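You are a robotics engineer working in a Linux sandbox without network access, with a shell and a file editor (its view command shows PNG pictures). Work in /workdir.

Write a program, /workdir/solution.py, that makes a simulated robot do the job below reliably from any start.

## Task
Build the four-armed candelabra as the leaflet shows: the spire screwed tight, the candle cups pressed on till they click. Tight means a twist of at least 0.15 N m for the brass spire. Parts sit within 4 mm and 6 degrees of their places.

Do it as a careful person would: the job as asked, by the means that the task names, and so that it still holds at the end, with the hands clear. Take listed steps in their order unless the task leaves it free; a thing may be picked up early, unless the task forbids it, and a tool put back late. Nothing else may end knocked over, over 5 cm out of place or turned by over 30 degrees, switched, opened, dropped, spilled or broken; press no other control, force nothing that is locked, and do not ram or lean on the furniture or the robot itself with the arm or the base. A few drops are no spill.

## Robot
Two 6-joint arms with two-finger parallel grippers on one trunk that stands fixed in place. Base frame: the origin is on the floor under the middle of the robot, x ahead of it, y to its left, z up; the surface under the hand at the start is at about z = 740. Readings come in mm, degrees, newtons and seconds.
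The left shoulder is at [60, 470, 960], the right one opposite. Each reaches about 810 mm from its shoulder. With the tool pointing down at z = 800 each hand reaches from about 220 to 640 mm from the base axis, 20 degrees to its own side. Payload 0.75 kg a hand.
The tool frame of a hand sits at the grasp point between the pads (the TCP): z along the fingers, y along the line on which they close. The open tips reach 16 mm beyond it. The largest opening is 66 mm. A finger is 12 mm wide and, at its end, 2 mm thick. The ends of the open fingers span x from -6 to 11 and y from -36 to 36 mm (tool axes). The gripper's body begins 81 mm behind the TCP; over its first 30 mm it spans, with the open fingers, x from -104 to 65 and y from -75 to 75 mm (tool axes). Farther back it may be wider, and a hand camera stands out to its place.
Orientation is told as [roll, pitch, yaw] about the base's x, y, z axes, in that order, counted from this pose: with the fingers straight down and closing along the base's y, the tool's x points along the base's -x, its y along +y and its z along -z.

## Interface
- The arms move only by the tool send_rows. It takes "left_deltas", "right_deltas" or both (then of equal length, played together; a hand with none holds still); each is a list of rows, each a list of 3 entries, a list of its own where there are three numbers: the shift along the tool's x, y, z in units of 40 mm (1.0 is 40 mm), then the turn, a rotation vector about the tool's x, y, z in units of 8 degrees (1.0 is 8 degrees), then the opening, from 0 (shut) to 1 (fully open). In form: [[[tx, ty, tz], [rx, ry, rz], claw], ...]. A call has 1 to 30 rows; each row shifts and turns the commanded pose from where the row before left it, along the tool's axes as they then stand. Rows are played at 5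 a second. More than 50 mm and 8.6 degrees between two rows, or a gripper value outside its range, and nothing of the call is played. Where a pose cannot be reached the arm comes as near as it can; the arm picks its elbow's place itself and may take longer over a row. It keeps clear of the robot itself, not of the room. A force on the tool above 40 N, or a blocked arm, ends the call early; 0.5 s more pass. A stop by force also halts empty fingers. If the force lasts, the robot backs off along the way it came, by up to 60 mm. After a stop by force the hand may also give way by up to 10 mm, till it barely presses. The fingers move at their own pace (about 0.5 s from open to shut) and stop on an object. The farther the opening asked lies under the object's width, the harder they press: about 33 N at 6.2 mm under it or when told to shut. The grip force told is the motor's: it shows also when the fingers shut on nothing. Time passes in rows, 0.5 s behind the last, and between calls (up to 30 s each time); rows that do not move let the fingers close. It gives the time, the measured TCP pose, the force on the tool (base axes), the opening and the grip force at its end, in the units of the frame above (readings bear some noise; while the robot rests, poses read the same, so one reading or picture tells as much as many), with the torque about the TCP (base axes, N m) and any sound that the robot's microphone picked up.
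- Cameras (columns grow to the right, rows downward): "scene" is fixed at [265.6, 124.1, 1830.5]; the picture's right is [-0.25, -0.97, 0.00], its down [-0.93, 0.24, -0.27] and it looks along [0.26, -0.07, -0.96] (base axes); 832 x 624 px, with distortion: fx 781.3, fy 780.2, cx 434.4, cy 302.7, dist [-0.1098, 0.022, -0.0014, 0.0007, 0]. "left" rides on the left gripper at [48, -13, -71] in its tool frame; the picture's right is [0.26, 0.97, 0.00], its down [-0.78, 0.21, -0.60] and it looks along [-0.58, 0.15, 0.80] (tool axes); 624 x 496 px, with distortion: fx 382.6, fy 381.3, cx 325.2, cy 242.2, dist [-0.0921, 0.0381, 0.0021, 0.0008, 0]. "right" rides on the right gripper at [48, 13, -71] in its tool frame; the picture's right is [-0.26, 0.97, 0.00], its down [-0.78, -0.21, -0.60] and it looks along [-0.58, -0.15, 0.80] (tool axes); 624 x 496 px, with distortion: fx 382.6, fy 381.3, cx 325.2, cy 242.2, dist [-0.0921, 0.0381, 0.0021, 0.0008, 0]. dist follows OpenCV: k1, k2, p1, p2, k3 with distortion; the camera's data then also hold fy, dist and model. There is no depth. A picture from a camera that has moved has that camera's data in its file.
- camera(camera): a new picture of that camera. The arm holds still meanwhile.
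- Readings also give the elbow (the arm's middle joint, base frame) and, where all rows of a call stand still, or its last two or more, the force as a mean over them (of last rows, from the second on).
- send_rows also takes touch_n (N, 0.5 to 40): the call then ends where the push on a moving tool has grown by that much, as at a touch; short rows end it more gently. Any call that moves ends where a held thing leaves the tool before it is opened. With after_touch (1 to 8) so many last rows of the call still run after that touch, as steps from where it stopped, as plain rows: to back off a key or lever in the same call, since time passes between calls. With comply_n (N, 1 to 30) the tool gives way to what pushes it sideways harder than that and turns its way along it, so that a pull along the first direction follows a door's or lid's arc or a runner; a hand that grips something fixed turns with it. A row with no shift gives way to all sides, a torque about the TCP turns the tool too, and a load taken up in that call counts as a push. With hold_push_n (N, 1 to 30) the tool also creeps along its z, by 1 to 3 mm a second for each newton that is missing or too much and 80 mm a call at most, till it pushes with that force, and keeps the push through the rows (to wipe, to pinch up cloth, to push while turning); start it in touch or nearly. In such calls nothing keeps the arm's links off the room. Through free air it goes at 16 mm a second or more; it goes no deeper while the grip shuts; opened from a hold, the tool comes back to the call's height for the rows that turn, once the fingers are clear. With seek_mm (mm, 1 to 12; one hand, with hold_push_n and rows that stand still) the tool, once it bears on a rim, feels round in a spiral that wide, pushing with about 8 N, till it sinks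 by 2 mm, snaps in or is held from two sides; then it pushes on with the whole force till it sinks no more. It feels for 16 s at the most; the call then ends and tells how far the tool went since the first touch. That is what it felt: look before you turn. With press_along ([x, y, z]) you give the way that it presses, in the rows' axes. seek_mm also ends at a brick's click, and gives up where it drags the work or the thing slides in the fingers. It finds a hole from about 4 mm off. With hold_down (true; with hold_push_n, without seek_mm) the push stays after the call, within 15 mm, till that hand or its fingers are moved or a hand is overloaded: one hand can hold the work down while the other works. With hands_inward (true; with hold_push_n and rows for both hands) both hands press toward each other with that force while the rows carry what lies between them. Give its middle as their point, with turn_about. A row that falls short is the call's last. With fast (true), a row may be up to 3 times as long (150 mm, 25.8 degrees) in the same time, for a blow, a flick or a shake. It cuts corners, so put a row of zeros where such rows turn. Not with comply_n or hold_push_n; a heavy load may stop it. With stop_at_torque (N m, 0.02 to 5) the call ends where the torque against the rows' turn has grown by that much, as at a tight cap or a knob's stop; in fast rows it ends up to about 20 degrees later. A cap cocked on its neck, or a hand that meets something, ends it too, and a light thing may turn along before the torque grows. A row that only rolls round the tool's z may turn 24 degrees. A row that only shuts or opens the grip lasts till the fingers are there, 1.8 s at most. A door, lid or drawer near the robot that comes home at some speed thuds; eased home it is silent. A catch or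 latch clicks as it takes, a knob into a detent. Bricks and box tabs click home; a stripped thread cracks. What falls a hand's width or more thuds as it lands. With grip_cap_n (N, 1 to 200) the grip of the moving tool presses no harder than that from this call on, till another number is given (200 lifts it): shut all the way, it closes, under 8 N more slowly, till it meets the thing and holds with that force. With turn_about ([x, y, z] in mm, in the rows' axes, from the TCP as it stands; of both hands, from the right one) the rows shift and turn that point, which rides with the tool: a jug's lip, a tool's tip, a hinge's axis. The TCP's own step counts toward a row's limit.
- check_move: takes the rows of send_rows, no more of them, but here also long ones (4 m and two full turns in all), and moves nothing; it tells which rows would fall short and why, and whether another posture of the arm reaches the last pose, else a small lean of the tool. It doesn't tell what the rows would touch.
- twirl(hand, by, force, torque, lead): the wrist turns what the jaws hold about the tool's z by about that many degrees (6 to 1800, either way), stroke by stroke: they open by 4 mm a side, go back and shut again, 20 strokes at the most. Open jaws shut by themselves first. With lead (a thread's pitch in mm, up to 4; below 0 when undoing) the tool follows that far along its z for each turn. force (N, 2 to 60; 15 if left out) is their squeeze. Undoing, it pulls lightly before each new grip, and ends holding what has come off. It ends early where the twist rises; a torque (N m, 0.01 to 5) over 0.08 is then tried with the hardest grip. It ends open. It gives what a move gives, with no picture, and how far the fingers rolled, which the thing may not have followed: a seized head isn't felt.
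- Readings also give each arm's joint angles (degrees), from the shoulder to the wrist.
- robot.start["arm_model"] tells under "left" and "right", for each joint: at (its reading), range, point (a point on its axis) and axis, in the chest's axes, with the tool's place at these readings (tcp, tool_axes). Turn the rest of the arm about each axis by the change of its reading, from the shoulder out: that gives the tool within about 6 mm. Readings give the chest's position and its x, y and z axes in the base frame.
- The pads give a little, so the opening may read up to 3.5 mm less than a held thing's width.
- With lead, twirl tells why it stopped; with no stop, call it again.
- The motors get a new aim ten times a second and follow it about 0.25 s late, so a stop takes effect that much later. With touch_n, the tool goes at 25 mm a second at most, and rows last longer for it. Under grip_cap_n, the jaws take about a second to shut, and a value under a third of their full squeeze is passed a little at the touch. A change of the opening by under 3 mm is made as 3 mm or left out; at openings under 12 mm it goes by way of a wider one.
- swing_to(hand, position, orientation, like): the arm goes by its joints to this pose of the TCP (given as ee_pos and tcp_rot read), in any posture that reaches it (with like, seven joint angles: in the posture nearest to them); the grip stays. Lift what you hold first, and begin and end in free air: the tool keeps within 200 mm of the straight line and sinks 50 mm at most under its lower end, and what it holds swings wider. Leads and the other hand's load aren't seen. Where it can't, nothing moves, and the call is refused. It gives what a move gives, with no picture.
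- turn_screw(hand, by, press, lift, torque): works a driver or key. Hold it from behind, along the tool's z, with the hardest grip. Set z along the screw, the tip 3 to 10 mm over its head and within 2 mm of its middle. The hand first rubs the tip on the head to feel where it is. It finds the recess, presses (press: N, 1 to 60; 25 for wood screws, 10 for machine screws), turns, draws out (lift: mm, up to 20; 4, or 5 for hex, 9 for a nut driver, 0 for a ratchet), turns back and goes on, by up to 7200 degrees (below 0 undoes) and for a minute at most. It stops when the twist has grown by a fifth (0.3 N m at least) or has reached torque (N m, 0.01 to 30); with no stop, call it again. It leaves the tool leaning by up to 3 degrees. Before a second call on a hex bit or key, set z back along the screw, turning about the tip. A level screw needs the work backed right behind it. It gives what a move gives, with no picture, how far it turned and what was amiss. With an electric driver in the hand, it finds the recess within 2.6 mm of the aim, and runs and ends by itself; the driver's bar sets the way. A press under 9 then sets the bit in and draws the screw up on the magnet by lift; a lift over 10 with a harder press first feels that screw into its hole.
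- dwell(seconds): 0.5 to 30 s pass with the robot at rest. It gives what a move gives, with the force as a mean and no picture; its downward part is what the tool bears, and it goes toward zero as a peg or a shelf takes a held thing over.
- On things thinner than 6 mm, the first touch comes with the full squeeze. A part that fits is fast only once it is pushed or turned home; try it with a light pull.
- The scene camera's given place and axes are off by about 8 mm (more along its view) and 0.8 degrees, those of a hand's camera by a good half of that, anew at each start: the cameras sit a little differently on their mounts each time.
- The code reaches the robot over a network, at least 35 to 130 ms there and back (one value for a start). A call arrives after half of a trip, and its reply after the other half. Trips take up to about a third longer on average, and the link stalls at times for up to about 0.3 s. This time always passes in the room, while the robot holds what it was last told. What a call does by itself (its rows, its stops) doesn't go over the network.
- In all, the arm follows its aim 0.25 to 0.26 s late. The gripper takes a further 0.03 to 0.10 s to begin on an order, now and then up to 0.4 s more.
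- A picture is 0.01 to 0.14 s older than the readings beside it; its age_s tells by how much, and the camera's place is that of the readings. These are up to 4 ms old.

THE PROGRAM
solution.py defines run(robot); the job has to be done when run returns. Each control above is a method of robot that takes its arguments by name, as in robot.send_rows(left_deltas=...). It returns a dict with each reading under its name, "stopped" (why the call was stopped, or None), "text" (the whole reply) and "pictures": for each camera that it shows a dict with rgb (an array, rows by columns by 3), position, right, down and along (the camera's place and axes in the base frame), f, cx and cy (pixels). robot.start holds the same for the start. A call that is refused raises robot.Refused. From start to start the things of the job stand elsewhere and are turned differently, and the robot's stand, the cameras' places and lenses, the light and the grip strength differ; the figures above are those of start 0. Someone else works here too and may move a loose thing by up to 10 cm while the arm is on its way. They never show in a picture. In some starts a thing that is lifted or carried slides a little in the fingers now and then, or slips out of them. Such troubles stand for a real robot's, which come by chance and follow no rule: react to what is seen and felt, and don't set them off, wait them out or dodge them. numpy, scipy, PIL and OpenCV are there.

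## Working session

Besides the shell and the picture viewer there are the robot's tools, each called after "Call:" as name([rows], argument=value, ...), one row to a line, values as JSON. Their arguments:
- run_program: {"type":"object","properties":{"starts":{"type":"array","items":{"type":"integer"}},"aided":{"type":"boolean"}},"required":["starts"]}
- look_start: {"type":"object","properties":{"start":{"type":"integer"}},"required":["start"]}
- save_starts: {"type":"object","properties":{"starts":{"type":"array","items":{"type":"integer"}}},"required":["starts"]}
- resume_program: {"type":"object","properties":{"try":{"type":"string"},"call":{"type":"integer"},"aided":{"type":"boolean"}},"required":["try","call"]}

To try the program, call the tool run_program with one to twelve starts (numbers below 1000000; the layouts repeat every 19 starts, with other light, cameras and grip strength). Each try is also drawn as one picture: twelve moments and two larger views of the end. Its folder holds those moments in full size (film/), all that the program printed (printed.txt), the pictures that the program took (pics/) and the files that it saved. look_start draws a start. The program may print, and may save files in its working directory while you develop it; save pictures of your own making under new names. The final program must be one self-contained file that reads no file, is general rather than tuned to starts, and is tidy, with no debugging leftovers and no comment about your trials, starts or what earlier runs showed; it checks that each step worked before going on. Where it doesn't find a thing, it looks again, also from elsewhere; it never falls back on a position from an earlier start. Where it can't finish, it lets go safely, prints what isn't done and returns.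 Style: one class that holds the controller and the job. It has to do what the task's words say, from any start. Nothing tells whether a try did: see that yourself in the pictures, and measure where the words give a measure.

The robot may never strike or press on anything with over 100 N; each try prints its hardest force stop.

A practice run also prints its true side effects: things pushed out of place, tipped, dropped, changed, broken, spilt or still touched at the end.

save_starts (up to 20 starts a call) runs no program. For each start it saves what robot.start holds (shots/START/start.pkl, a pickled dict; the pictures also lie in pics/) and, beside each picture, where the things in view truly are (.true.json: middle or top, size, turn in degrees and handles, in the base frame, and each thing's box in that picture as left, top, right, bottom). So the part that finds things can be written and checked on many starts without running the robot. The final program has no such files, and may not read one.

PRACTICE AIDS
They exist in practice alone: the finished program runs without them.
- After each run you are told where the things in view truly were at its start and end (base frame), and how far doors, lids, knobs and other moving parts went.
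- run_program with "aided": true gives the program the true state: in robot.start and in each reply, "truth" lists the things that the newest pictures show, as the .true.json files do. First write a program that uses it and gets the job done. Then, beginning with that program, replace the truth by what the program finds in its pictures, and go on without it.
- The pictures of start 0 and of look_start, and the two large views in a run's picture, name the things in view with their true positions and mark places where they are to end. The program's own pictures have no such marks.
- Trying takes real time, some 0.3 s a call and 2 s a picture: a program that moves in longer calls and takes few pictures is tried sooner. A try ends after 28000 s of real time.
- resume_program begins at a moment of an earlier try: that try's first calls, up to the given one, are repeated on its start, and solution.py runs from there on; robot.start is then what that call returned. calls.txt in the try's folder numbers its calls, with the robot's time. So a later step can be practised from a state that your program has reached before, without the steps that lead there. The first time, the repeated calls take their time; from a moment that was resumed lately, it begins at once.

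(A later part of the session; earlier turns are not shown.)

```bash
cd /workdir; cat dev/harness.py dev/full.py; cat runs/041_start214/printed.txt | cut -c1-200 | tail -20; tail -30 runs/041_start214/log.txt | cut -c1-400
```

```text
Trouble=RuntimeError
import pickle, time, os, traceback, glob
np.set_printoptions(precision=1, suppress=True, linewidth=200)
cv2.setNumThreads(1)
LOG=open('log.txt','a',buffering=1)
def log(*a): print(*a,file=LOG)
FITS=[]
_fit=fit
def fit(beliefs,*a,**k):
    before=[b.pose for b in beliefs]; r=_fit(beliefs,*a,**k); FITS.append((beliefs,before)); del FITS[:-12]; return r
def _overlay(v,items,centre,radius,size=330):
    c,d=project(v,centre[None]); r=min(radius*v.lens[0,0]/max(d[0],30),330); s=size/2/r; M=np.array([[s,0,size/2-s*c[0,0]],[0,s,size/2-s*c[0,1]]])
    im=cv2.warpAffine(np.ascontiguousarray(v.rgb[...,::-1]),M,(size,size),flags=cv2.INTER_CUBIC)
    for (sh,T),col in zip(items,((0,0,255),(255,255,0),(0,255,0))):
        P,A,O=outline(sh,carry(invert(T),v.pose[None,:3,3])[0],int(150*max(1,sh.reach/radius)**1.5)); P=carry(T,P)
        if len(P):
            for p in project(v,P[in_sight(v,P)])[0]@M[:,:2].T+M[:,2]: cv2.circle(im,(int(p[0]*16),int(p[1]*16)),14,col,-1,cv2.LINE_AA,4)
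    return im
def sd(a,b): d=step_between(a,b); return f'{d[:3]}{np.degrees(d[3:])}'
def tilt(T): return round(float(np.degrees(np.arccos(-T[2,2]))))
class Dev(CandelabraBuilder):
    def __init__(self, robot):
        for h in HANDS: robot.start['pictures'].setdefault(h,dict(along=[0,0,1.],right=[1.,0,0],position=[0,0,0]))
        self.all_views=[]; self.calls=[]; self.t0=time.time(); self.ncall=0; self.nfig=0; super().__init__(robot); os.makedirs('fig',exist_ok=True)
    def say(self,*a): log(f'[{self.ncall}]',*a)
    def fig(self,label,views,items,centre,radius):
        if not views: return
        im=np.hstack([_overlay(v,items,centre,radius) for v in views[-3:]]); self.nfig+=1
        cv2.putText(im,f'{self.ncall} {label}',(4,16),0,.55,(255,255,255),2); cv2.imwrite(f'fig/{self.ncall:04d}_{self.nfig:03d}_{label}.jpg',im)
    def call(self, control, **a):
        self.ncall+=1; r=super().call(control, **a)
        self.calls.append((self.ncall,control,{k:v for k,v in a.items() if 'deltas' not in k},{k:v for k,v in r.items() if k not in('pictures','truth')},{h:(x.q,x.command) for h,x in self.arms.items()}))
        if r['stopped']: self.say('   STOP',control,r['stopped'])
        for k in r:
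            if 'sound' in k or 'hear' in k: self.say('   SOUND',r[k])
        return r
    def snap(self, camera):
        self.ncall+=1; v=super().snap(camera); v.ncall=self.ncall; w=copy(v); w.rgb=w.blocks=None; w.maps=[]; self.all_views.append(w); return v
    def calibrate(self,views):
        r=super().calibrate(views); self.say('calib',len(r)); return r
    def refit(self,part,views):
        before=part.pose; merits=[]; global judge; j=judge
        def spy(*a,**k): r=j(*a,**k); merits.append(round(float(r.merit),2)); return r
        judge=spy
        try: return super().refit(part,views)
        finally:
            judge=j; sh=SHAPES[part.kind]; self.say('  refit',part.kind,merits,sd(before@shift(*sh.middle),part.pose@shift(*sh.middle)),f'low {over_floor(self.tray,carry(part.pose,sh.cloud[:,:3])).min():.1f}')
            self.keep(part.kind,part.pose,views,'refit'); self.fig('refit_'+part.kind,views,[(sh,part.pose)],carry(part.pose,sh.middle[None])[0],sh.reach*1.3)
    def take(self,part,move,plan):
        self.say('take',part.kind,part.pose[:3,3].round(),move.hand,'tilt',tilt(part.pose@move.grasp),'at',move.grasp[:3,3].round(),f'w {move.width:.1f} score {move.score:.1f}','seat' if getattr(move,'goal',0) is not None else 'rest',f't={time.time()-self.t0:.0f}')
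        h=super().take(part,move,plan); self.say(f'  gripped {self.gap(h):.1f}'); return h
    def regard(self,h,views):
        a=self.arms[h]; g=a.grip; global fit; f=fit; sup=[]
        def spy(*x,**k): r=f(*x,**k); sup.append(r); return r
        fit=spy
        try: r=super().regard(h,views)
        finally: fit=f
        b=[s for s in sup if s.pose is a.held.pose][0]; P=shift(PAD_MIDDLE,0,8)
        self.say(f'  held {a.held.kind} gap {self.gap(h):.1f} moved {r:.1f} sup {sup[0].support:.2f}/{sup[0].count} max {max(s.support for s in sup):.2f}','' if b is sup[0] else f'SWITCH {b.support:.2f}/{b.count}',sd(P,a.grip@invert(g)@P))
        if len(views)==1 or r>4: self.fig('held_'+a.held.kind,b.views,[(b.shape,b.pose)],carry(b.pose,b.shape.middle[None])[0],b.shape.reach*1.3)
        return r
    def push(self,h,tool,F):
        r=super().push(h,tool,F); self.say(f'   push {norm(F):.0f}',(self.tool(h)-tool)[:3,3],self.reply.get(h+'_mean force'),self.gap(h)); return r
    def anchor(self,h):
        q,n=self.arms[h].q,self.ncall; super().anchor(h)
        if n!=self.ncall:
            d=step_between(forward(h,q),forward(h,self.arms[h].q))
            if norm(d[:3])>4: self.say('   anchor',h,d[:3],np.degrees(self.arms[h].q-q))
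    def shove(self,part,h,tool,slide):
        self.say('SHOVE',part.kind,part.pose[:3,3].round(),h,slide,tilt(tool)); return super().shove(part,h,tool,slide)
    def enter(self,h,goal,slide,hosts):
        g,ok=super().enter(h,goal,slide,hosts); self.say('  ENTERED' if ok else '  NOT ENTERED'); return g,ok
    def cross_sight(self,h,seat,slide,hosts,eyes):
        r=super().cross_sight(h,seat,slide,hosts,eyes); c=(hosts[0].pose@seat)[:3,3]; a,b=unit(np.array(eyes[-2:])-c)
        self.say('  CROSS',(invert(seat)@r)[:3,3],f'angle {np.degrees(np.arccos(np.clip(a@b,-1,1))):.0f} dist',norm(np.array(eyes[-2:])-c)); return r
    def withdraw(self,h,goal,height):
        self.say('  WITHDRAW',height); return super().withdraw(h,goal,height)
    def is_on(self,h,goal,slide):
        r=super().is_on(h,goal,slide); self.say('  HOME' if r else '  NOT HOME',self.height_over(h,goal)); return r
    def close_on(self,part,move):
        if part is self.pending: self.say('RETAKE',part.kind,move.hand,tilt(part.pose@move.grasp),move.grasp[:3,3].round())
        return super().close_on(part,move)
    def take_stock(self):
        self.say('STOCK',self.doubt); return super().take_stock()
    def search_seats(self,views):
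        p=self.pending; super().search_seats(views)
        if self.pending is not p: self.say('FOUND ON SEAT',self.pending.kind,sd(self.built[0].pose@self.pending.seat,self.pending.pose))
    def search(self,views,*a):
        before=[(p,p.sure) for p in self.parts]; t=time.process_time(); r=super().search(views,*a)
        new=[p for p in self.parts if p.sure and not any(p is q and s for q,s in before)]
        self.say('search',len(views),a[:1],f'{time.process_time()-t:.0f}s',*[f'{p.kind}{p.pose[:3,3].round().astype(int)}' for p in new],'missing',{k:c for k,c in self.missing().items() if c})
        if len(new)<6:
            for p in new: sh=SHAPES[p.kind]; self.fig('found_'+p.kind,best_views(views,sh,p.pose,3),[(sh,p.pose)],carry(p.pose,sh.middle[None])[0],sh.reach*1.6)
        return r
    def attempt(self,step,*a):
        try: step(*a)
        except Exception as t:
            self.troubles+=1; self.say('TROUBLE',t,'|',' '.join(f.name for f in traceback.extract_tb(t.__traceback__)[1:]))
            if type(t) is not Trouble: log(traceback.format_exc())
        if self.site is not None: self.save()
        if self.stop_when(self): raise SystemExit
    troubles=0
    stop_when=staticmethod(lambda b:False)
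    def stand_foot(self):
        try: super().stand_foot()
        finally:
            f=[p for p in self.parts if p.kind=='foot'][0]; self.say('foot',sd(nearest_like('foot',self.site,f.pose),f.pose),len(self.built),*[f'sup {x[0][0].support:.2f} {sd(np.eye(4),x[0][0].motion)}' for x in FITS[-1:]])
    def let_go(self,h):
        self.say(f'  let go gap {self.gap(h):.1f}'); super().let_go(h)
    def follow_work(self,views,parts,others=()):
        n=5 if any(p.kind=='hub' for p in parts) else 2; start=parts[0].pose
        try: return super().follow_work(views,parts,others)
        finally:
            fs=[f[0][0] for f in FITS[-n:]]; i=int(np.argmax([f.support*c for f,c in zip(fs,(1.1,1,.92,.92,.92))])); b=self.work=fs[i]
            self.say('  work sup',*[f'{f.support:.2f}' for f in fs],f'n {b.count}',['','PUSHED','TURNED','TURNED','TURNED'][i],sd(start,b.pose),'slack',*[(a.pose-v.pose)[:3,3] for a,v in zip(b.views[1:],views[1:])])
    def sight(self,hand,goal,slide,hosts):
        g=super().sight(hand,goal,slide,hosts); s,h=FITS[-1][0]; a=self.arms[hand]
        self.say(f'  sight seat {s.support:.2f}/{s.count}',sd(np.eye(4),s.motion),f'held {h.support:.2f}/{h.count}',sd(np.eye(4),h.motion),'at',self.height_over(hand,g)-[0,0,slide])
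        self.keep(a.held.kind,h.pose,s.views,'sight'); self.fig('sight_'+a.held.kind,s.views,[(s.shape,s.pose),(h.shape,h.pose)],s.pivot[:3,3]+[0,0,6],40); return g
    def slide_on(self,hand,goal,slide):
        self.trace=(hand,goal); self.steps=[self.height_over(hand,goal)]
        try: return super().slide_on(hand,goal,slide)
        finally: self.trace=None; self.say('  slide',slide,*self.steps)
    trace=None
    def glide(self,hand,*a,**k):
        r=super().glide(hand,*a,**k)
        if self.trace and self.arms[hand].held: self.steps.append(self.height_over(*self.trace))
        return r
    def measure_seat(self,part,views):
        r=super().measure_seat(part,views); w=self.work; s=max([f[0][0] for f in FITS[-3:]],key=lambda b:b.support); self.say('  SEATED',part.kind,f'{r:.1f} sup {s.support:.2f}/{s.count} fill {filled(s.shape,s.pose,s.views,cover_of(self.built[:-1]),PAINT[part.kind]):.2f}',sd(nearest_like(part.kind,self.built[0].pose@part.seat,part.pose),part.pose))
        self.keep(part.kind,s.pose,s.views,'seated'); self.fig('seated_'+part.kind,s.views,[(w.shape,w.pose),(s.shape,s.pose)],carry(s.pose,s.shape.middle[None])[0],max(45,s.shape.reach*1.3)); return r
    def set_down(self,hand,pose):
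        self.say('  set down',pose[:3,3].round(),'tool',tilt(pose@invert(self.arms[hand].grip)),'lean',180-tilt(pose)); return super().set_down(hand,pose)
    KEEP=('arms','scene_errors','casts','sample_views','tray','leaflet','rack','site','parts','built','ncall','doubt','pending','patience','faults')
    def save(self):
        small={}
        for c,v in self.sample_views.items(): w=small[c]=copy(v); w.maps=[]; w.blocks=None; w.rgb=np.broadcast_to(np.uint8(0),v.rgb.shape).copy()[:,:,:0]
        pickle.dump({k:getattr(self,k) for k in self.KEEP}|dict(sample_views=small),open(f'state_{self.ncall}.pkl','wb'))
    def restore(self,run,call):
        self.__dict__.update(pickle.load(open(glob.glob(f'/workdir/runs/{run}*/state_{call}.pkl')[0],'rb'))); self.furniture=furniture(self.tray,self.leaflet)
        for a in self.arms.values(): a.load=getattr(a,'load',0.0)
        for p in self.parts: p.pose=facing(p.pose[:3,2],p.pose[:3,0],p.pose[:3,3])
        self.call('dwell',seconds=.5)
    def twist(self,h):
        r=super().twist(h); self.twists.append(round(float(r),2)); return r
    def screw(self,h,goal):
        self.twists=[]
        try: return super().screw(h,goal)
        finally: self.say('  twists',*self.twists)
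    def note(self,*a): self.say('   ',*[np.round(x,2) if isinstance(x,(list,float)) else [l for l in x.split('\n') if not l.startswith(('left_','right_','chest','time','right joints','left joints'))] if isinstance(x,str) else x for x in a])
    sets=None
    def keep(self,kind,pose,views,tag):
        if self.sets is not None:
            vs=[copy(v) for v in views]
            for v in vs: v.maps=[]
            self.sets.append((kind,pose,vs,tag,self.ncall,[(p.kind,p.pose) for p in self.standing()]))
    def truth(self,name):
        t=self.robot.camera(camera='scene').get('truth') or []; self.ncall+=1
        return [(np.round(x['centre'],1).tolist(),x.get('yaw'),x.get('tilt')) for x in t if name in x['name']]
    def dump(self, name='log.pkl'):
        if self.sets: pickle.dump(self.sets,open('sets.pkl','wb'))
        pickle.dump(dict(views=self.all_views,calls=self.calls,arms=self.arms,scene=self.scene_errors,casts=self.casts),open(name,'wb'))

def drive(robot,prepare=None,stop=None,sets=False,cls=None):
    b=(cls or Dev)(robot)
    if sets: b.sets=[]
    if stop: b.stop_when=stop
    try:
        if prepare: prepare(b)
        b.build()
    except SystemExit: pass
    except Exception: log(traceback.format_exc())
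    finally: b.say(f'END built {len(b.built)} faults {b.faults} t={time.time()-b.t0:.0f} cpu={time.process_time():.0f}'); b.dump()
def run(robot): drive(robot,stop=lambda b:b.troubles>=14 or b.reply['time_s']>3800)
[676]   work sup 0.21 0.20 0.12 0.14 0.20 n 330  [ 0.2 -0.1 -0.2][ 0. -0. -0.] slack
[682]    STOP send_rows stopped in row 3 (left hand): the torque grew by the amount asked; the commanded pose is now the measured one
[687]   work sup 0.23 0.23 0.13 0.14 0.23 n 341  [-0.1  0.1  0. ][ 0.  -0.2 -0. ] slack
[700]   work sup 0.21 0.21 0.12 0.15 0.21 n 331  [-0.1 -0.2  0.1][-0.   0.1 -0.1] slack
[711]   work sup 0.21 0.22 0.12 0.21 0.19 n 335  [-0.   0.1  0. ][ 0.   0.1 -0.1] slack
[717]    STOP send_rows stopped in row 4 (left hand): the torque grew by the amount asked; the commanded pose is now the measured one
[722]   work sup 0.23 0.21 0.14 0.15 0.22 n 337  [ 0.3  0.2 -0.2][ 0.1 -0.1  0. ] slack
[735]   work sup 0.21 0.20 0.14 0.15 0.20 n 333  [-0.2  0.  -0. ][-0.1  0.2 -0. ] slack
[746]   work sup 0.23 0.22 0.13 0.14 0.21 n 330  [0.1 0.1 0. ][-0.  -0.  -0.1] slack
[758]   work sup 0.24 0.22 0.12 0.14 0.22 n 339  [0.1 0.  0. ][ 0.  -0.1  0. ] slack
[770]   twists -0.14 -0.09 -0.13 -0.12 -0.11 -0.09 -0.12 -0.09 0.22 0.21 0.22 0.27 -0.15 0.25 0.36 0.26 0.25 -0.13 0.28 0.28 0.21 0.13 -0.14 0.12 0.22 0.08 0.27 -0.13 -0.09 0.33 0.31 0.25 0.22 -0.11 0.27 0.22 0.13 0.2 -0.13 -0.13 0.34 0.22 0.29 0.28 -0.12 0.29 0.25 0.2 0.2 -0.11 0.18 0.18 0.24 0.32 -0.07 0.37 0.38 0.32 0.19
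[770] GIVE UP spire
[772]   work sup 0.26 0.26 0.18 0.18 0.19 n 254  [ 0.  -0.1 -0.2][0.  0.1 0. ] slack [0. 0. 0.]
[772]   SEATED spire 7.3 sup 0.32/228 fill 0.94 [ 0.3 -1.4  7.3][1.1 0.1 0. ]
[775]   work sup 0.26 0.26 0.16 0.25 0.26 n 428  [ 0.1 -0.4  0.2][-0.  -0.  -0.3] slack [0. 0. 0.] [-1.  -1.   0.1]
[775]   SEATED spire 0.5 sup 0.26/428 fill 0.96 [0.7 0.5 0.5][-0.2 -0.4 -0. ]
[775] STOCK 2
[809] search 15 (0.7,) 5s missing {}
[809] GIVE UP spire
[809] STOCK 2
[844] search 15 (0.7,) 5s missing {}
[844] STOCK 2
[877] search 15 (0.7,) 5s missing {}
[877] GIVE UP spire
[877] STOCK 2
[910] search 15 (0.7,) 5s missing {}
[910] STOCK 2
[945] search 15 (0.7,) 5s missing {}
[945] GIVE UP spire
[945] END built 5 faults [] t=2200 cpu=313
```

```bash
cd /workdir; sed -n 264,510p src/o_job.py
```

```text
        self.moved(hand, self.glide(hand, shift(*way) @ start, pace, free=False))
        if (self.tool(hand) - start)[:3, 3] @ unit(way) < norm(way) - 14:
            self.moved(hand, self.glide(hand, start, free=False))
            self.let_go(hand)
            self.lose(part, "has jammed")

    def lift(self, hand):
        self.draw(hand, LIFT * UP, 7)
        self.inspect(hand)

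    def back_off(self, hand):
        """Opens the fingers and draws them back."""
        tool = self.tool(hand)
        self.relax(hand)
        self.grip(hand, self.arms[hand].release)
        self.moved(hand, self.glide(hand, tool @ shift(0, 0, -HOVER), 7, free=False))

    def let_go(self, hand):
        arm = self.arms[hand]
        arm.held.pose, arm.held, arm.load = self.tool(hand) @ arm.grip, None, 0.0
        self.back_off(hand)

    def set_down(self, hand, pose):
        """Sets the held part down in this pose, on the table or in the rack."""
        arm = self.arms[hand]
        part = arm.held
        if part.kind == "arm" and pose[2, 2] > 0.99 and norm(pose[:2, 3] - self.rack.pose[:2, 3]) < 80:
            pose = self.put_on(hand, pose, TENON, [self.rack]) @ turn(1, DROOP)
        else:
            self.travel(hand, shift(0, 0, LIFT - 10) @ pose @ invert(arm.grip))
            self.check_slip(hand, self.inspect(hand))
            tool = nearest_like(part.kind, pose, part.pose) @ invert(arm.grip)
            self.moved(hand, self.glide(hand, shift(0, 0, 8) @ tool, 8))
            self.moved(hand, self.glide(hand, shift(0, 0, -2.5) @ tool, 3, free=False))
            pose = rested(part.kind, self.tool(hand) @ arm.grip, self.tray)
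        self.let_go(hand)
        part.pose = pose

    def put_aside(self, hand):
        part = self.arms[hand].held
        move = self.plan_aside(part)
        if not move:
            raise RuntimeError(f"the {part.kind} cannot be set down")
        self.set_down(hand, move.end)
        if not move.steady:
            self.forget(part)

    def shove(self, part, hand, tool, slide):
        """Comes down behind a part and pushes it along the table, till the stroke ends or the part jams."""
        self.moved(hand, self.glide(hand, shift(0, 0, 28) @ tool))
        self.settle(hand, shift(0, 0, 28) @ tool, 1.5, 1)
        self.forget(part, EVERYTHING)
        for share in np.linspace(0, 1, int(norm(slide) / 25) + 2):
            goal = shift(*share * slide) @ tool
            self.moved(hand, self.glide(hand, goal, 6, free=False))
            if norm(self.tool(hand)[:3, 3] - goal[:3, 3]) > 10:
                break
        part.pose = shift(*share * slide) @ part.pose
        self.moved(hand, self.glide(hand, shift(0, 0, HOVER) @ self.tool(hand), 7, free=False))

    def push_nearer(self, part):
        """Pushes a part toward a shoulder with the fingertips; tells whether there was a way to."""
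        stroke = self.plan_push(part)
        if stroke:
            hand, tool, slide = stroke
            self.travel(hand, shift(0, 0, HOVER) @ tool)
            self.grip(hand, PUSHING_GAP)
            self.shove(part, hand, tool, slide)
        return bool(stroke)

    def rake_nearer(self, part):
        """Sweeps a part beyond the fingers' reach toward a shoulder with a scroll arm; tells whether there was a way to."""
        move = self.plan_rake(part, [p for p in self.loose("arm") if p is not part and not self.covered(p)])
        if not move:
            return False
        rake = move.rake
        hand = self.take(rake, move, lambda: self.plan_rake(part, [rake]))
        self.lift(hand)
        move = self.plan_rake(part, [rake])
        if not move:
            raise RuntimeError(f"the scroll arm, as it is held, does not reach behind the {part.kind}")
        self.travel(hand, shift(0, 0, HOVER) @ move.end @ move.grasp)
        self.check_slip(hand, self.inspect(hand))
        self.shove(part, hand, move.end @ invert(self.arms[hand].grip), move.slide)
        return True

    # ------------------------------------------------------------ putting a part on its seat

    def sight(self, hand, seat, slide, hosts):
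        """Measures the held part and the mouth of its seat (a pose on the first host) with both hands' cameras.

        Returns the goal: the seat as it lies to the hand."""
        arm, views = self.arms[hand], [self.snap(hand), self.snap(OTHER[hand])]
        self.check_slip(hand, self.regard(hand, views))
        held = self.held_belief(hand)
        self.follow_work(views, hosts, [held])
        frame, cover = hosts[0].pose, cover_of(self.standing())
        mouth = seat @ shift(0, 0, 0 if arm.held.kind == "arm" else slide)
        shape = solid([cropped(moved(SHAPES[p.kind], invert(frame) @ p.pose), mouth[:3, 3], MOUTH_RANGE) for p in hosts],
                      rod=hosts[0].kind == "foot")
        near = belief(shape, frame, (2, 2, 1.5, 0.015, 0.015, 0.015), frame @ mouth)
        fit([near, held], views, (5, 3, 2, 1.5, 1), cover[norm(cover - near.pivot[:3, 3]) > MOUTH_RANGE + 6], [0.2, 1.5], 300)
        arm.grip = invert(self.tool(hand)) @ held.pose
        if SEATS[arm.held.kind][0] == "arm" and near.support < 1.25 * LEAST_SUPPORT and near.count > 40:
            self.doubt_scroll_arm(near.pivot[:3, 3])
        return near.pose @ seat if SHAPES[arm.held.kind].folds else nearest_like(arm.held.kind, near.pose @ seat, held.pose)

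    def doubt_scroll_arm(self, pin):
        """Has the scroll arm whose pin should be at this place checked again, as if it had just been put on."""
        part = min((p for p in self.built if p.kind == "arm"), key=lambda p: norm((p.pose @ shift(PIN, 0, 0))[:3, 3] - pin))
        self.built = [p for p in self.built if p is not part]
        self.await_check(part, part.seat)
        raise RuntimeError("the pin of a scroll arm is not seen")

    def height_over(self, hand, goal):
        """Where the held part's leading end is, in the axes of its goal."""
        arm = self.arms[hand]
        end = shift(0, 0, -TENON * (arm.held.kind == "arm"))
        return (invert(goal @ end) @ self.tool(hand) @ arm.grip @ end)[:3, 3]

    def watch(self, hand, goal, slide, eyes):
        """Brings the other hand's camera to where it sees the seat's mouth, from another side than these eyes."""
        arm, helper = self.arms[hand], OTHER[hand]
        way = goal @ shift(0, 0, np.linspace(0, slide, 4)) @ invert(arm.grip)
        blocks = [b for tool in [*way, way[0] @ shift(0, 0, -HOVER)] for b in arm_blocks(hand, inverse(hand, tool), OPEN)[:7]]
        mouth = carry(goal, lattice([-5, 5], [-5, 5], np.array([-3, 4, 11]) + (0 if arm.held.kind == "arm" else slide)))
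        places = self.viewpoints(helper, mouth, eyes + [self.eye(hand, self.tool(hand))] * 2, heights=(8, 20, 35),
                                 avoid=[block_obstacle(*b) for b in blocks if np.isfinite(b[1]).all()])
        any(self.go(helper, q) for q in places)
        eyes.append(self.eye(helper, self.tool(helper)))

    def cross_sight(self, hand, seat, slide, hosts, eyes):
        """Sights the seat from a second side too, as one eye misjudges distance. Returns the seat, mended for that eye."""
        goal = self.sight(hand, seat, slide, hosts)
        self.watch(hand, goal, slide, eyes)
        first = goal[:3, :3] @ self.height_over(hand, goal)
        goal = self.sight(hand, seat, slide, hosts)
        rays, second = unit(np.array(eyes[-2:]) - goal[:3, 3]), goal[:3, :3] @ self.height_over(hand, goal)
        depths = np.linalg.solve(rays @ rays.T + 0.04 * np.eye(2), rays @ (first - second))
        return invert(hosts[0].pose) @ shift(*-depths[1] * rays[1]) @ hosts[0].pose @ seat

    def enter(self, hand, seat, slide, hosts):
        """Pecks lightly at the seat's mouth with the held part, straight or, after a miss, circling.

        Returns the goal, and whether the part is seen to be in."""
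        arm = self.arms[hand]
        for peck in range(3):
            for _ in range(3):
                goal = self.sight(hand, seat, slide, hosts)
                near = norm(self.height_over(hand, goal) - [0, 0, slide + 4.5]) < 3
                self.settle(hand, goal @ shift(0, 0, slide + 4.5) @ invert(arm.grip))
                self.moved(hand, None)
                if near:
                    break
            tool = goal @ shift(0, 0, slide - PECK) @ invert(arm.grip)
            pace, sway = (0.4, 2.0) if peck or arm.held.failures % 2 else (3.0, 0.0)
            self.moved(hand, self.glide(hand, tool, pace, free=False, sway=sway))
            goal = self.sight(hand, seat, slide, hosts)
            x, y, z = self.height_over(hand, goal)
            if z < slide - min(PECK, slide - PROUD.get(arm.held.kind, 0)) / 2 and np.hypot(x, y) < 3.5:
                return goal, True
            self.withdraw(hand, goal, slide + 5)
        return goal, False

    def withdraw(self, hand, goal, height):
        """Draws the held part up along its seat's axis, to this height at least."""
        self.draw(hand, max(height - self.height_over(hand, goal)[2], 4) * goal[:3, 2], 6)

    def slide_on(self, hand, goal, slide):
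        """Lowers the held part along its seat's axis, feeling about where it catches."""
        arm, caught = self.arms[hand], 0
        proud = PROUD.get(arm.held.kind, 0)
        while caught < 9:
            height = self.height_over(hand, goal)[2]
            aim = max(height - (5 if caught else 9 if height > slide - 22 else 36), proud - 3)
            angle, reach = 2.4 * caught, np.interp(caught, [1, 2, 8], [0, 1, 2.2])
            twist = rad(dict(hub=1.8, arm=0.7).get(arm.held.kind, 0) * caught) * (-1) ** caught
            target = goal @ shift(reach * np.cos(angle), reach * np.sin(angle), aim) @ turn(2, twist)
            self.moved(hand, self.glide(hand, target @ invert(arm.grip), 3 if height - aim < 10 else 6, free=False))
            reached = self.height_over(hand, goal)[2]
            if reached < proud + max(2.5, slide / 10) and aim < proud + 1:
                break
            caught = caught + 1 if reached > aim + 2.5 else 0

    def press(self, hand, goal):
        """Presses the held cup down, harder and harder, till it clicks or gives way."""
        arm = self.arms[hand]
        for force in range(7, 22, 3):
            tool = goal @ shift(0, 0, PROUD["cup"] - 3) @ invert(arm.grip)
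            stopped, (x, y, z) = self.push(hand, tool, -force * goal[:3, 2]), self.height_over(hand, goal)
            if stopped or arm.held.fast or np.hypot(x, y) > 6 or z < -9:
                break
        self.relax(hand)
        self.moved(hand, None)

    def is_on(self, hand, goal, slide):
        """Whether the held part is so far down its seat that it stays there when it is let go."""
        part = self.arms[hand].held
        if part.kind == "cup" and part.fast:
            return True
        self.regard(hand, [self.snap(hand), self.snap(OTHER[hand])])
        x, y, z = self.height_over(hand, goal)
        return np.hypot(x, y) < 8 and z < max(0.4 * slide, min(slide - 1, 15))

    def drive_home(self, hand, goal, slide):
        """Takes the held part down its seat, and a cup on till it clicks."""
        self.slide_on(hand, goal, slide)
        if not self.arms[hand].held.fast and self.arms[hand].held.kind == "cup":
            self.press(hand, goal)

    def put_on(self, hand, goal, slide, hosts):
        """Slides the held part onto its seat, while the other hand watches from the side. Returns where it went."""
        arm, seat, eyes = self.arms[hand], invert(hosts[0].pose) @ goal, []
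        part = arm.held
        self.travel(hand, goal @ shift(0, 0, slide + 12) @ invert(arm.grip))
        try:
            for attempt in range(2):
                self.watch(hand, goal, slide, eyes)
                tricky = attempt or part.failures or part.kind == "arm"
                aim = self.cross_sight(hand, seat, slide, hosts, eyes) if tricky else seat
                goal, entered = self.enter(hand, aim, slide, hosts)
                if entered:
                    self.drive_home(hand, goal, slide)
                    if self.is_on(hand, goal, slide):
                        return goal
                self.withdraw(hand, goal, slide + 12)
        except RuntimeError:
            if arm.held and self.is_on(hand, goal, slide):
                return goal
            if arm.held:
                part.failures += 1
                self.withdraw(hand, goal, slide + 16)
            raise
        part.failures, arm.firm = part.failures + 1, False
        raise RuntimeError(f"the {part.kind} does not go on")

    def twist(self, hand):
        """The torque that is read against a clockwise roll of the tool, friction included."""
        return -np.dot(self.reply[hand + "_ft_torque"], self.tool(hand)[:3, 2])

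    def screw(self, hand, goal):
        """Turns the spire, which the hand holds on the rod's tip, stroke by stroke till it is tight.

        Long strokes run it down till the twist rises. Short ones then tighten it as far as the pads hold."""
        arm, friction, snug, firm = self.arms[hand], [], False, 0
        height, spire = np.clip(self.height_over(hand, goal)[2], 0, THREAD), arm.held
        spire.pose, arm.held, arm.load = goal @ shift(0, 0, height), None, 0.0
```

```bash
cd /workdir; cat dev/stress.py; grep -n PATIENCE src/*.py; grep -n "TROUBLE\|STOCK\|SHOVE\|DROP" runs/041_start214/log.txt | cut -c1-200
```

```text
class Stress(Dev):
    """Opens the fingers now and then, to practise getting parts back."""
    CHANCE=dict(foot=0,stem=.2,hub=.2,knop=.3,spire=.25,arm=.12,pan=.35,cup=.3)
    when=phase=None
    def __init__(s,robot):
        super().__init__(robot); s.luck=np.random.default_rng(int(abs(robot.start['left_ee_pos'][0]*1000+robot.start['right_ee_pos'][2]*10))); s.drops=0
        s.CHANCE=dict(foot=0,stem=.6,hub=.8,knop=.4,spire=.5,arm=.4,pan=0,cup=0) if s.luck.random()<.4 else dict(foot=0,stem=0,hub=0,knop=0,spire=0,arm=.08,pan=.6,cup=.45)
        s.say('PROFILE',s.CHANCE['hub'])
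    def glide(s,hand,goal,*a,**k):
        part=s.arms[hand].held
        if s.phase=='lift' and part and part.kind=='arm' and part.pose[2,2]>.99 and not s.jammed and s.CHANCE['hub']:
            s.jammed=True; s.when=None; s.say('JAM'); goal=shift(0,0,5)@s.tool(hand)
        return super().glide(hand,goal,*a,**k)
    jammed=False
    def close_on(s,part,move):
        super().close_on(part,move)
        s.when=s.luck.choice(['lift','travel','enter','slide'],p=[.05,.6,.25,.1]) if s.luck.random()<s.CHANCE[part.kind] and not getattr(part,'dropped',0) and part is not s.pending else None
    def during(s,name,f,*a,**k):
        old,s.phase=s.phase,name
        try: return f(*a,**k)
        finally: s.phase=old
    def lift(s,*a): return s.during('lift',super().lift,*a)
    def travel(s,*a): return s.during('travel',super().travel,*a)
    def enter(s,*a): return s.during('enter',super().enter,*a)
    def slide_on(s,*a): return s.during('slide',super().slide_on,*a)
    def play(s,hand,rows,**o):
        arm=s.arms[hand]
        if not(arm.held and s.when and s.when==s.phase and len(rows)>2): return super().play(hand,rows,**o)
        s.when=None; k=int(s.luck.integers(len(rows)//2 if s.phase=='lift' else 1,len(rows))); wide=min(1,(s.gap(hand)+7)/OPEN); part=arm.held; part.dropped=1
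        rows=rows[:k]+[[a,b,wide] for a,b,_ in rows[k:k+1]]+[[[0,0,0],[0,0,0],c] for c in (wide,wide,wide,0,0,0,0)]
        super().play(hand,rows); arm.command=arm.q-SAG*gravity_torque(hand,arm.q,arm.load); arm.rows=s.arms[OTHER[hand]].rows=np.inf
        s.drops+=1; s.say('DROP',part.kind,s.phase,(s.tool(hand)@arm.grip)[:3,3].round(),f'gap {s.gap(hand):.1f} t={s.reply["time_s"]:.0f}'); s.last=part.kind
        return 'the held thing has left the tool' if s.gap(hand)<.6*arm.width-2 else None
    last=None
    def missing(s): return {k:max(0,c) for k,c in super().missing().items()}
    def survey(s):
        v=super().survey(); s.tell(); return v
    def look_around(s,place):
        v=super().look_around(place); s.tell(); return v
    def tell(s):
        if s.last: s.say('  TRUTH',s.last,s.truth(dict(arm='arm').get(s.last,s.last)))
    def advance(s):
        if s.patience<=10 and s.due():
            kind=s.due(); s.say('GIVE UP',kind); s.gave_up=getattr(s,'gave_up',0)+1
            if kind in('foot','stem','hub','arm') or s.gave_up>3: raise SystemExit
            COUNT[kind]-=1
            if kind=='arm': COUNT['pan']-=1; COUNT['cup']-=1
            for p in s.loose(kind): p.failures=7
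            s.patience=PATIENCE; return
        super().advance()
def run(robot): drive(robot,stop=lambda b:b.troubles>=40 or time.time()-b.t0>3500,cls=Stress)
src/m_ctl.py:19:NOTHING, SOMETHING, EVERYTHING, PATIENCE = 0, 1, 2, 30
src/m_ctl.py:40:        self.doubt, self.patience, self.faults = NOTHING, PATIENCE, []
src/o_job.py:645:            self.doubt, self.patience = EVERYTHING, self.patience - PATIENCE // 4
src/o_job.py:730:            self.doubt, self.patience = EVERYTHING, self.patience - PATIENCE // 3
src/o_job.py:767:            self.patience = self.patience - 1 if self.to_do() == before else PATIENCE
76:[204] SHOVE spire [696.  94. 751.] left [  2.2 140.   -0. ] 62
80:[220] STOCK 2
87:[265] SHOVE spire [678. 114. 752.] left [  2.2 140.    0.2] 59
91:[282] STOCK 2
95:[320] TROUBLE the spire is not where it was | advance advance fetch take take refit refit lose
96:[320] STOCK 1
101:[376] TROUBLE the spire is not where it was | advance advance fetch take take refit refit lose
102:[376] STOCK 1
190:[775] STOCK 2
193:[809] STOCK 2
195:[844] STOCK 2
198:[877] STOCK 2
200:[910] STOCK 2
```

```bash
cd /workdir; sed -n 70,108p runs/041_start214/log.txt | cut -c1-220; echo; awk -F'[][]' '$2>=690 && $2<=790' runs/041_start210/log.txt | cut -c1-220 | head -60; cat dev/figs.py
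```

```text
[188]   SEATED knop 1.0 sup 0.43/297 fill 0.97 [0.3 0.6 1. ][0.2 0.  0. ]
[188] take arm [406. 162. 754.] left tilt 48 at [-4.  8. -2.] w 13.2 score -1.4 seat t=470
[195]   refit arm [0.84, 0.84, 0.85] [ 0.  -0.6 -0.1][ 0.1 -0.6  0. ] low 2.2
[199]   gripped 14.7
[201]   held arm gap 14.7 moved 4.0 sup 0.37/128 max 0.37  [ 1.6 -0.3 -0.7][-2.6 -2.1  1.8]
[204]   held arm gap 14.7 moved 0.6 sup 0.35/126 max 0.36  [ 0.2 -0.  -0.4][-0.3 -0.2 -0.2]
[204] SHOVE spire [696.  94. 751.] left [  2.2 140.   -0. ] 62
[213]   set down [337. 319. 760.] tool 45 lean 90
[215]   held arm gap 14.7 moved 1.2 sup 0.30/130 max 0.34  [-0.1 -0.  -0.2][-0.1 -1.2  0.1]
[217]   let go gap 14.7
[220] STOCK 2
[254] search 15 (0.7,) 10s arm[341 319 748] spire[678 114 752] missing {}
[254] take arm [341. 319. 748.] left tilt 17 at [74.  9. 17.] w 14.1 score -2.0 seat t=628
[258]   refit arm [0.75, 0.76, 0.73] [-0.7 -0.9 -0. ][ 1.1  0.5 -0.1] low 2.4
[261]   gripped 13.9
[263]   held arm gap 13.9 moved 4.4 sup 0.32/142 max 0.32  [ 1.3 -0.2  2.5][-0.5 -2.1  0.2]
[265]   held arm gap 13.9 moved 0.5 sup 0.28/142 max 0.29  [ 0.2 -0.1  0. ][ 0.1 -0.7  0.3]
[265] SHOVE spire [678. 114. 752.] left [  2.2 140.    0.2] 59
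[275]   set down [317. 314. 746.] tool 16 lean 90
[277]   held arm gap 13.9 moved 1.5 sup 0.29/142 max 0.32  [-0.1 -0.   0.3][-0.3 -0.8 -0.4]
[279]   let go gap 13.9
[282] STOCK 2
[316] search 15 (0.7,) 6s spire[697 193 750] missing {}
[316] take spire [697. 193. 750.] left tilt 43 at [-6. -1. 29.] w 17.1 score -3.4 rest t=772
[320]   refit spire [0.69, 0.7, 0.24] [0. 0. 0.][0. 0. 0.] low 0.4
[320] TROUBLE the spire is not where it was | advance advance fetch take take refit refit lose
[320] STOCK 1
[337] search 7 (0.75,) 4s missing {'spire': 1}
[371] search 15 (0.7,) 6s spire[698 193 750] missing {}
[371] take spire [698. 193. 750.] left tilt 42 at [-8. -1. 31.] w 17.5 score -1.7 rest t=904
[376]   refit spire [0.61, 0.66, 0.21] [0. 0. 0.][0. 0. 0.] low 0.4
[376] TROUBLE the spire is not where it was | advance advance fetch take take refit refit lose
[376] STOCK 1
[394] search 7 (0.75,) 4s missing {'spire': 1}
[427] search 15 (0.7,) 7s spire[698 193 750] missing {}
[427] take spire [698. 193. 750.] left tilt 42 at [-10.  -2.  19.] w 22.3 score -1.5 rest t=1041
[432]   refit spire [0.62, 0.62, 0.29] [-0.6 -0.2  2.6][ 0.1  0.3 -0.4] low 3.0
[434]   refit spire [0.5, 0.5, 0.62] [ 0.4  0.2 -1.3][0.6 1.5 0. ] low 0.9
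[438]   gripped 22.6

[694]   refit pan [1.08, 1.08, 0.9, 1.06] [-0.1  0.1 -0.4][0.  0.2 0. ] low 8.7
[697]   gripped 43.3
[699]   held pan gap 43.3 moved 2.0 sup 0.40/146 max 0.44  [-0.3 -0.2 -1.4][ 1.7 -0.2  0.3]
[704]   held pan gap 43.3 moved 1.5 sup 0.45/218 max 0.47  [ 0.1 -0.1 -0.8][1.6 0.4 0.3]
[704]   work sup 0.24 0.24 0.11 0.11 0.08 n 260  [ 1.7 -0.3 -0.2][-0.1 -0.1 -0.5] slack [ 1.3  1.  -1.1]
[704]   sight seat 0.49/224 [ 0.6 -0.   0.4][ 0.1  0.  -0. ] held 0.46/215 [ 0. -0. -0.][0.8 0.3 0.1] at [-3.9  1.3 11.1]
[708]   held pan gap 43.1 moved 0.4 sup 0.44/217 max 0.45  [-0.  -0.   0.1][ 0.6 -0.3  0.1]
[708]   work sup 0.25 0.27 0.11 0.11 0.14 n 278  [-0.  -0.4  0. ][-0.  -0.  -0.1] slack [ 1.5  0.6 -0.9]
[708]   sight seat 0.48/223 [0.8 0.  0.2][ 0.2  0.  -0. ] held 0.45/215 [ 0.   0.  -0.1][-0.1  0.3 -0. ] at [-0.2  0.4  5.3]
[711]   held pan gap 42.8 moved 0.8 sup 0.46/208 max 0.46  [ 0.3 -0.1 -0.4][ 0.7 -0.1  0.2]
[711]   work sup 0.23 0.23 0.10 0.10 0.10 n 266  [-0.1  0.7  0.2][0.  0.  0.1] slack [ 1.   0.7 -1.3]
[711]   sight seat 0.46/194 [ 0.5  0.2 -0.1][-0.1  0.1 -0. ] held 0.46/208 [ 0.  -0.  -0.1][0.1 0.1 0. ] at [ 0.3  0.2 -4.7]
[711]   ENTERED
[715]   slide 20.8 [ 0.3  0.2 16.1] [-0.8  0.7 13.8]
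[715] TROUBLE the pan has slipped out | advance advance deliver install put_on drive_home slide_on during slide_on slide_on moved
[715] STOCK 1
[733]   TRUTH arm [([325.0, 79.0, 875.0], 88.0, 1), ([257.0, 15.0, 875.0], 178.0, 1), ([389.0, 11.0, 875.0], -2.0, 1), ([321.0, -53.0, 875.0], -92.0, 1)]
[733] search 7 (0.75,) 4s pan[274 -74 752] missing {}
[733] take pan [ 445. -272.  763.] right tilt 10 at [ 3.  2. 14.] w 46.3 score 0.9 seat t=1847
[738]   refit pan [0.95, 0.96, 0.85, 1.11] [ 0.1  1.  -0.1][-0.3 -0.6  0. ] low 9.2
[741]   gripped 44.9
[743]   held pan gap 44.9 moved 0.8 sup 0.51/153 max 0.51  [-0.8  0.1 -0.1][0.3 0.1 0. ]
[748]   held pan gap 44.9 moved 0.7 sup 0.47/239 max 0.47  [ 0.   0.  -0.5][-0.3  0.3 -0.1]
[748]   work sup 0.25 0.30 0.12 0.15 0.16 n 326 PUSHED [ 0.3 -0.8 -0.6][ 0.   0.  -0.1] slack [ 1.6 -0.4 -1.7]
[748]   sight seat 0.64/200 [-0.8  0.3  0.2][-0.1  0.1 -0. ] held 0.46/238 [ 0.   0.  -0.1][0.  0.1 0. ] at [-0.8 -1.  14.8]
[753]   held pan gap 44.9 moved 0.1 sup 0.48/232 max 0.48  [-0. -0.  0.][ 0.1 -0.2  0. ]
[753]   work sup 0.28 0.28 0.11 0.14 0.13 n 309  [-0.6  0.4  0.5][-0.1 -0.   0. ] slack [ 1.3  0.3 -1.2]
[753]   sight seat 0.57/209 [-0.5  1.3  0.1][-0.1 -0.  -0. ] held 0.47/228 [-0.  -0.   0.1][-0.1 -0.4 -0. ] at [ 0.2 -1.1  1.8]
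[759]   held pan gap 44.8 moved 0.1 sup 0.48/230 max 0.48  [ 0.  -0.  -0.1][0.1 0.1 0. ]
[759]   work sup 0.28 0.27 0.12 0.16 0.14 n 314  [ 0.2 -0.3  0.1][ 0.   0.  -0.2] slack [ 1.4  0.  -1.3]
[759]   sight seat 0.55/203 [-0.3  0.2 -0.2][-0.1  0.  -0. ] held 0.47/228 [ 0.   0.  -0.1][-0.1  0.2 -0. ] at [-0.1  0.7 -3.4]
[759]   ENTERED
[762]   slide 20.8 [-0.1  0.7 17.4] [-0.3  0.6  9.9] [0.2 0.1 3. ] [ 0.1 -0.  -0.4]
[764]   held pan gap 44.8 moved 0.2 sup 0.48/210 max 0.48  [-0.  0.  0.][0.5 0.2 0.1]
[764]   HOME [ 0.2  0.1 -0.5]
[764]   let go gap 44.8
[769]   work sup 0.28 0.28 0.13 0.16 0.14 n 371  [0.2 0.3 0. ][-0.1 -0.   0.1] slack [ 1.8  0.6 -0.9]
[769]   SEATED pan 0.6 sup 0.50/305 fill 0.99 [-0.6  0.1 -0.6][0.3 0.9 0. ]
[769] TROUBLE no pan can be taken | advance advance fetch free_up
[769] STOCK 2
[770]    anchor right [2.8 0.9 7.1] [-0.3 -0.6 -0.4  0.   0.   0. ]
import sys,glob,cv2,numpy as np
run=sys.argv[1]; pats=sys.argv[2:] or ['']
fs=sorted(f for f in glob.glob(f'/workdir/runs/{run}*/fig/*.jpg') if any(p in f.split('/')[-1] for p in pats))
ims=[cv2.imread(f) for f in fs]; rows=[]; cur=[]; W=1650
for im in ims:
    if sum(i.shape[1] for i in cur)+im.shape[1]>W: rows.append(cur); cur=[]
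    cur.append(im)
rows.append(cur); rows=[np.hstack(r) for r in rows]; W=max(r.shape[1] for r in rows)
cv2.imwrite('/workdir/view/f.png',np.vstack([np.pad(r,((0,0),(0,W-r.shape[1]),(0,0))) for r in rows])); print(len(fs))
```

```bash
cd /workdir; python dev/figs.py 041_start214 0320_ 0376_ 0432_ 0434_
```

```text
4
```

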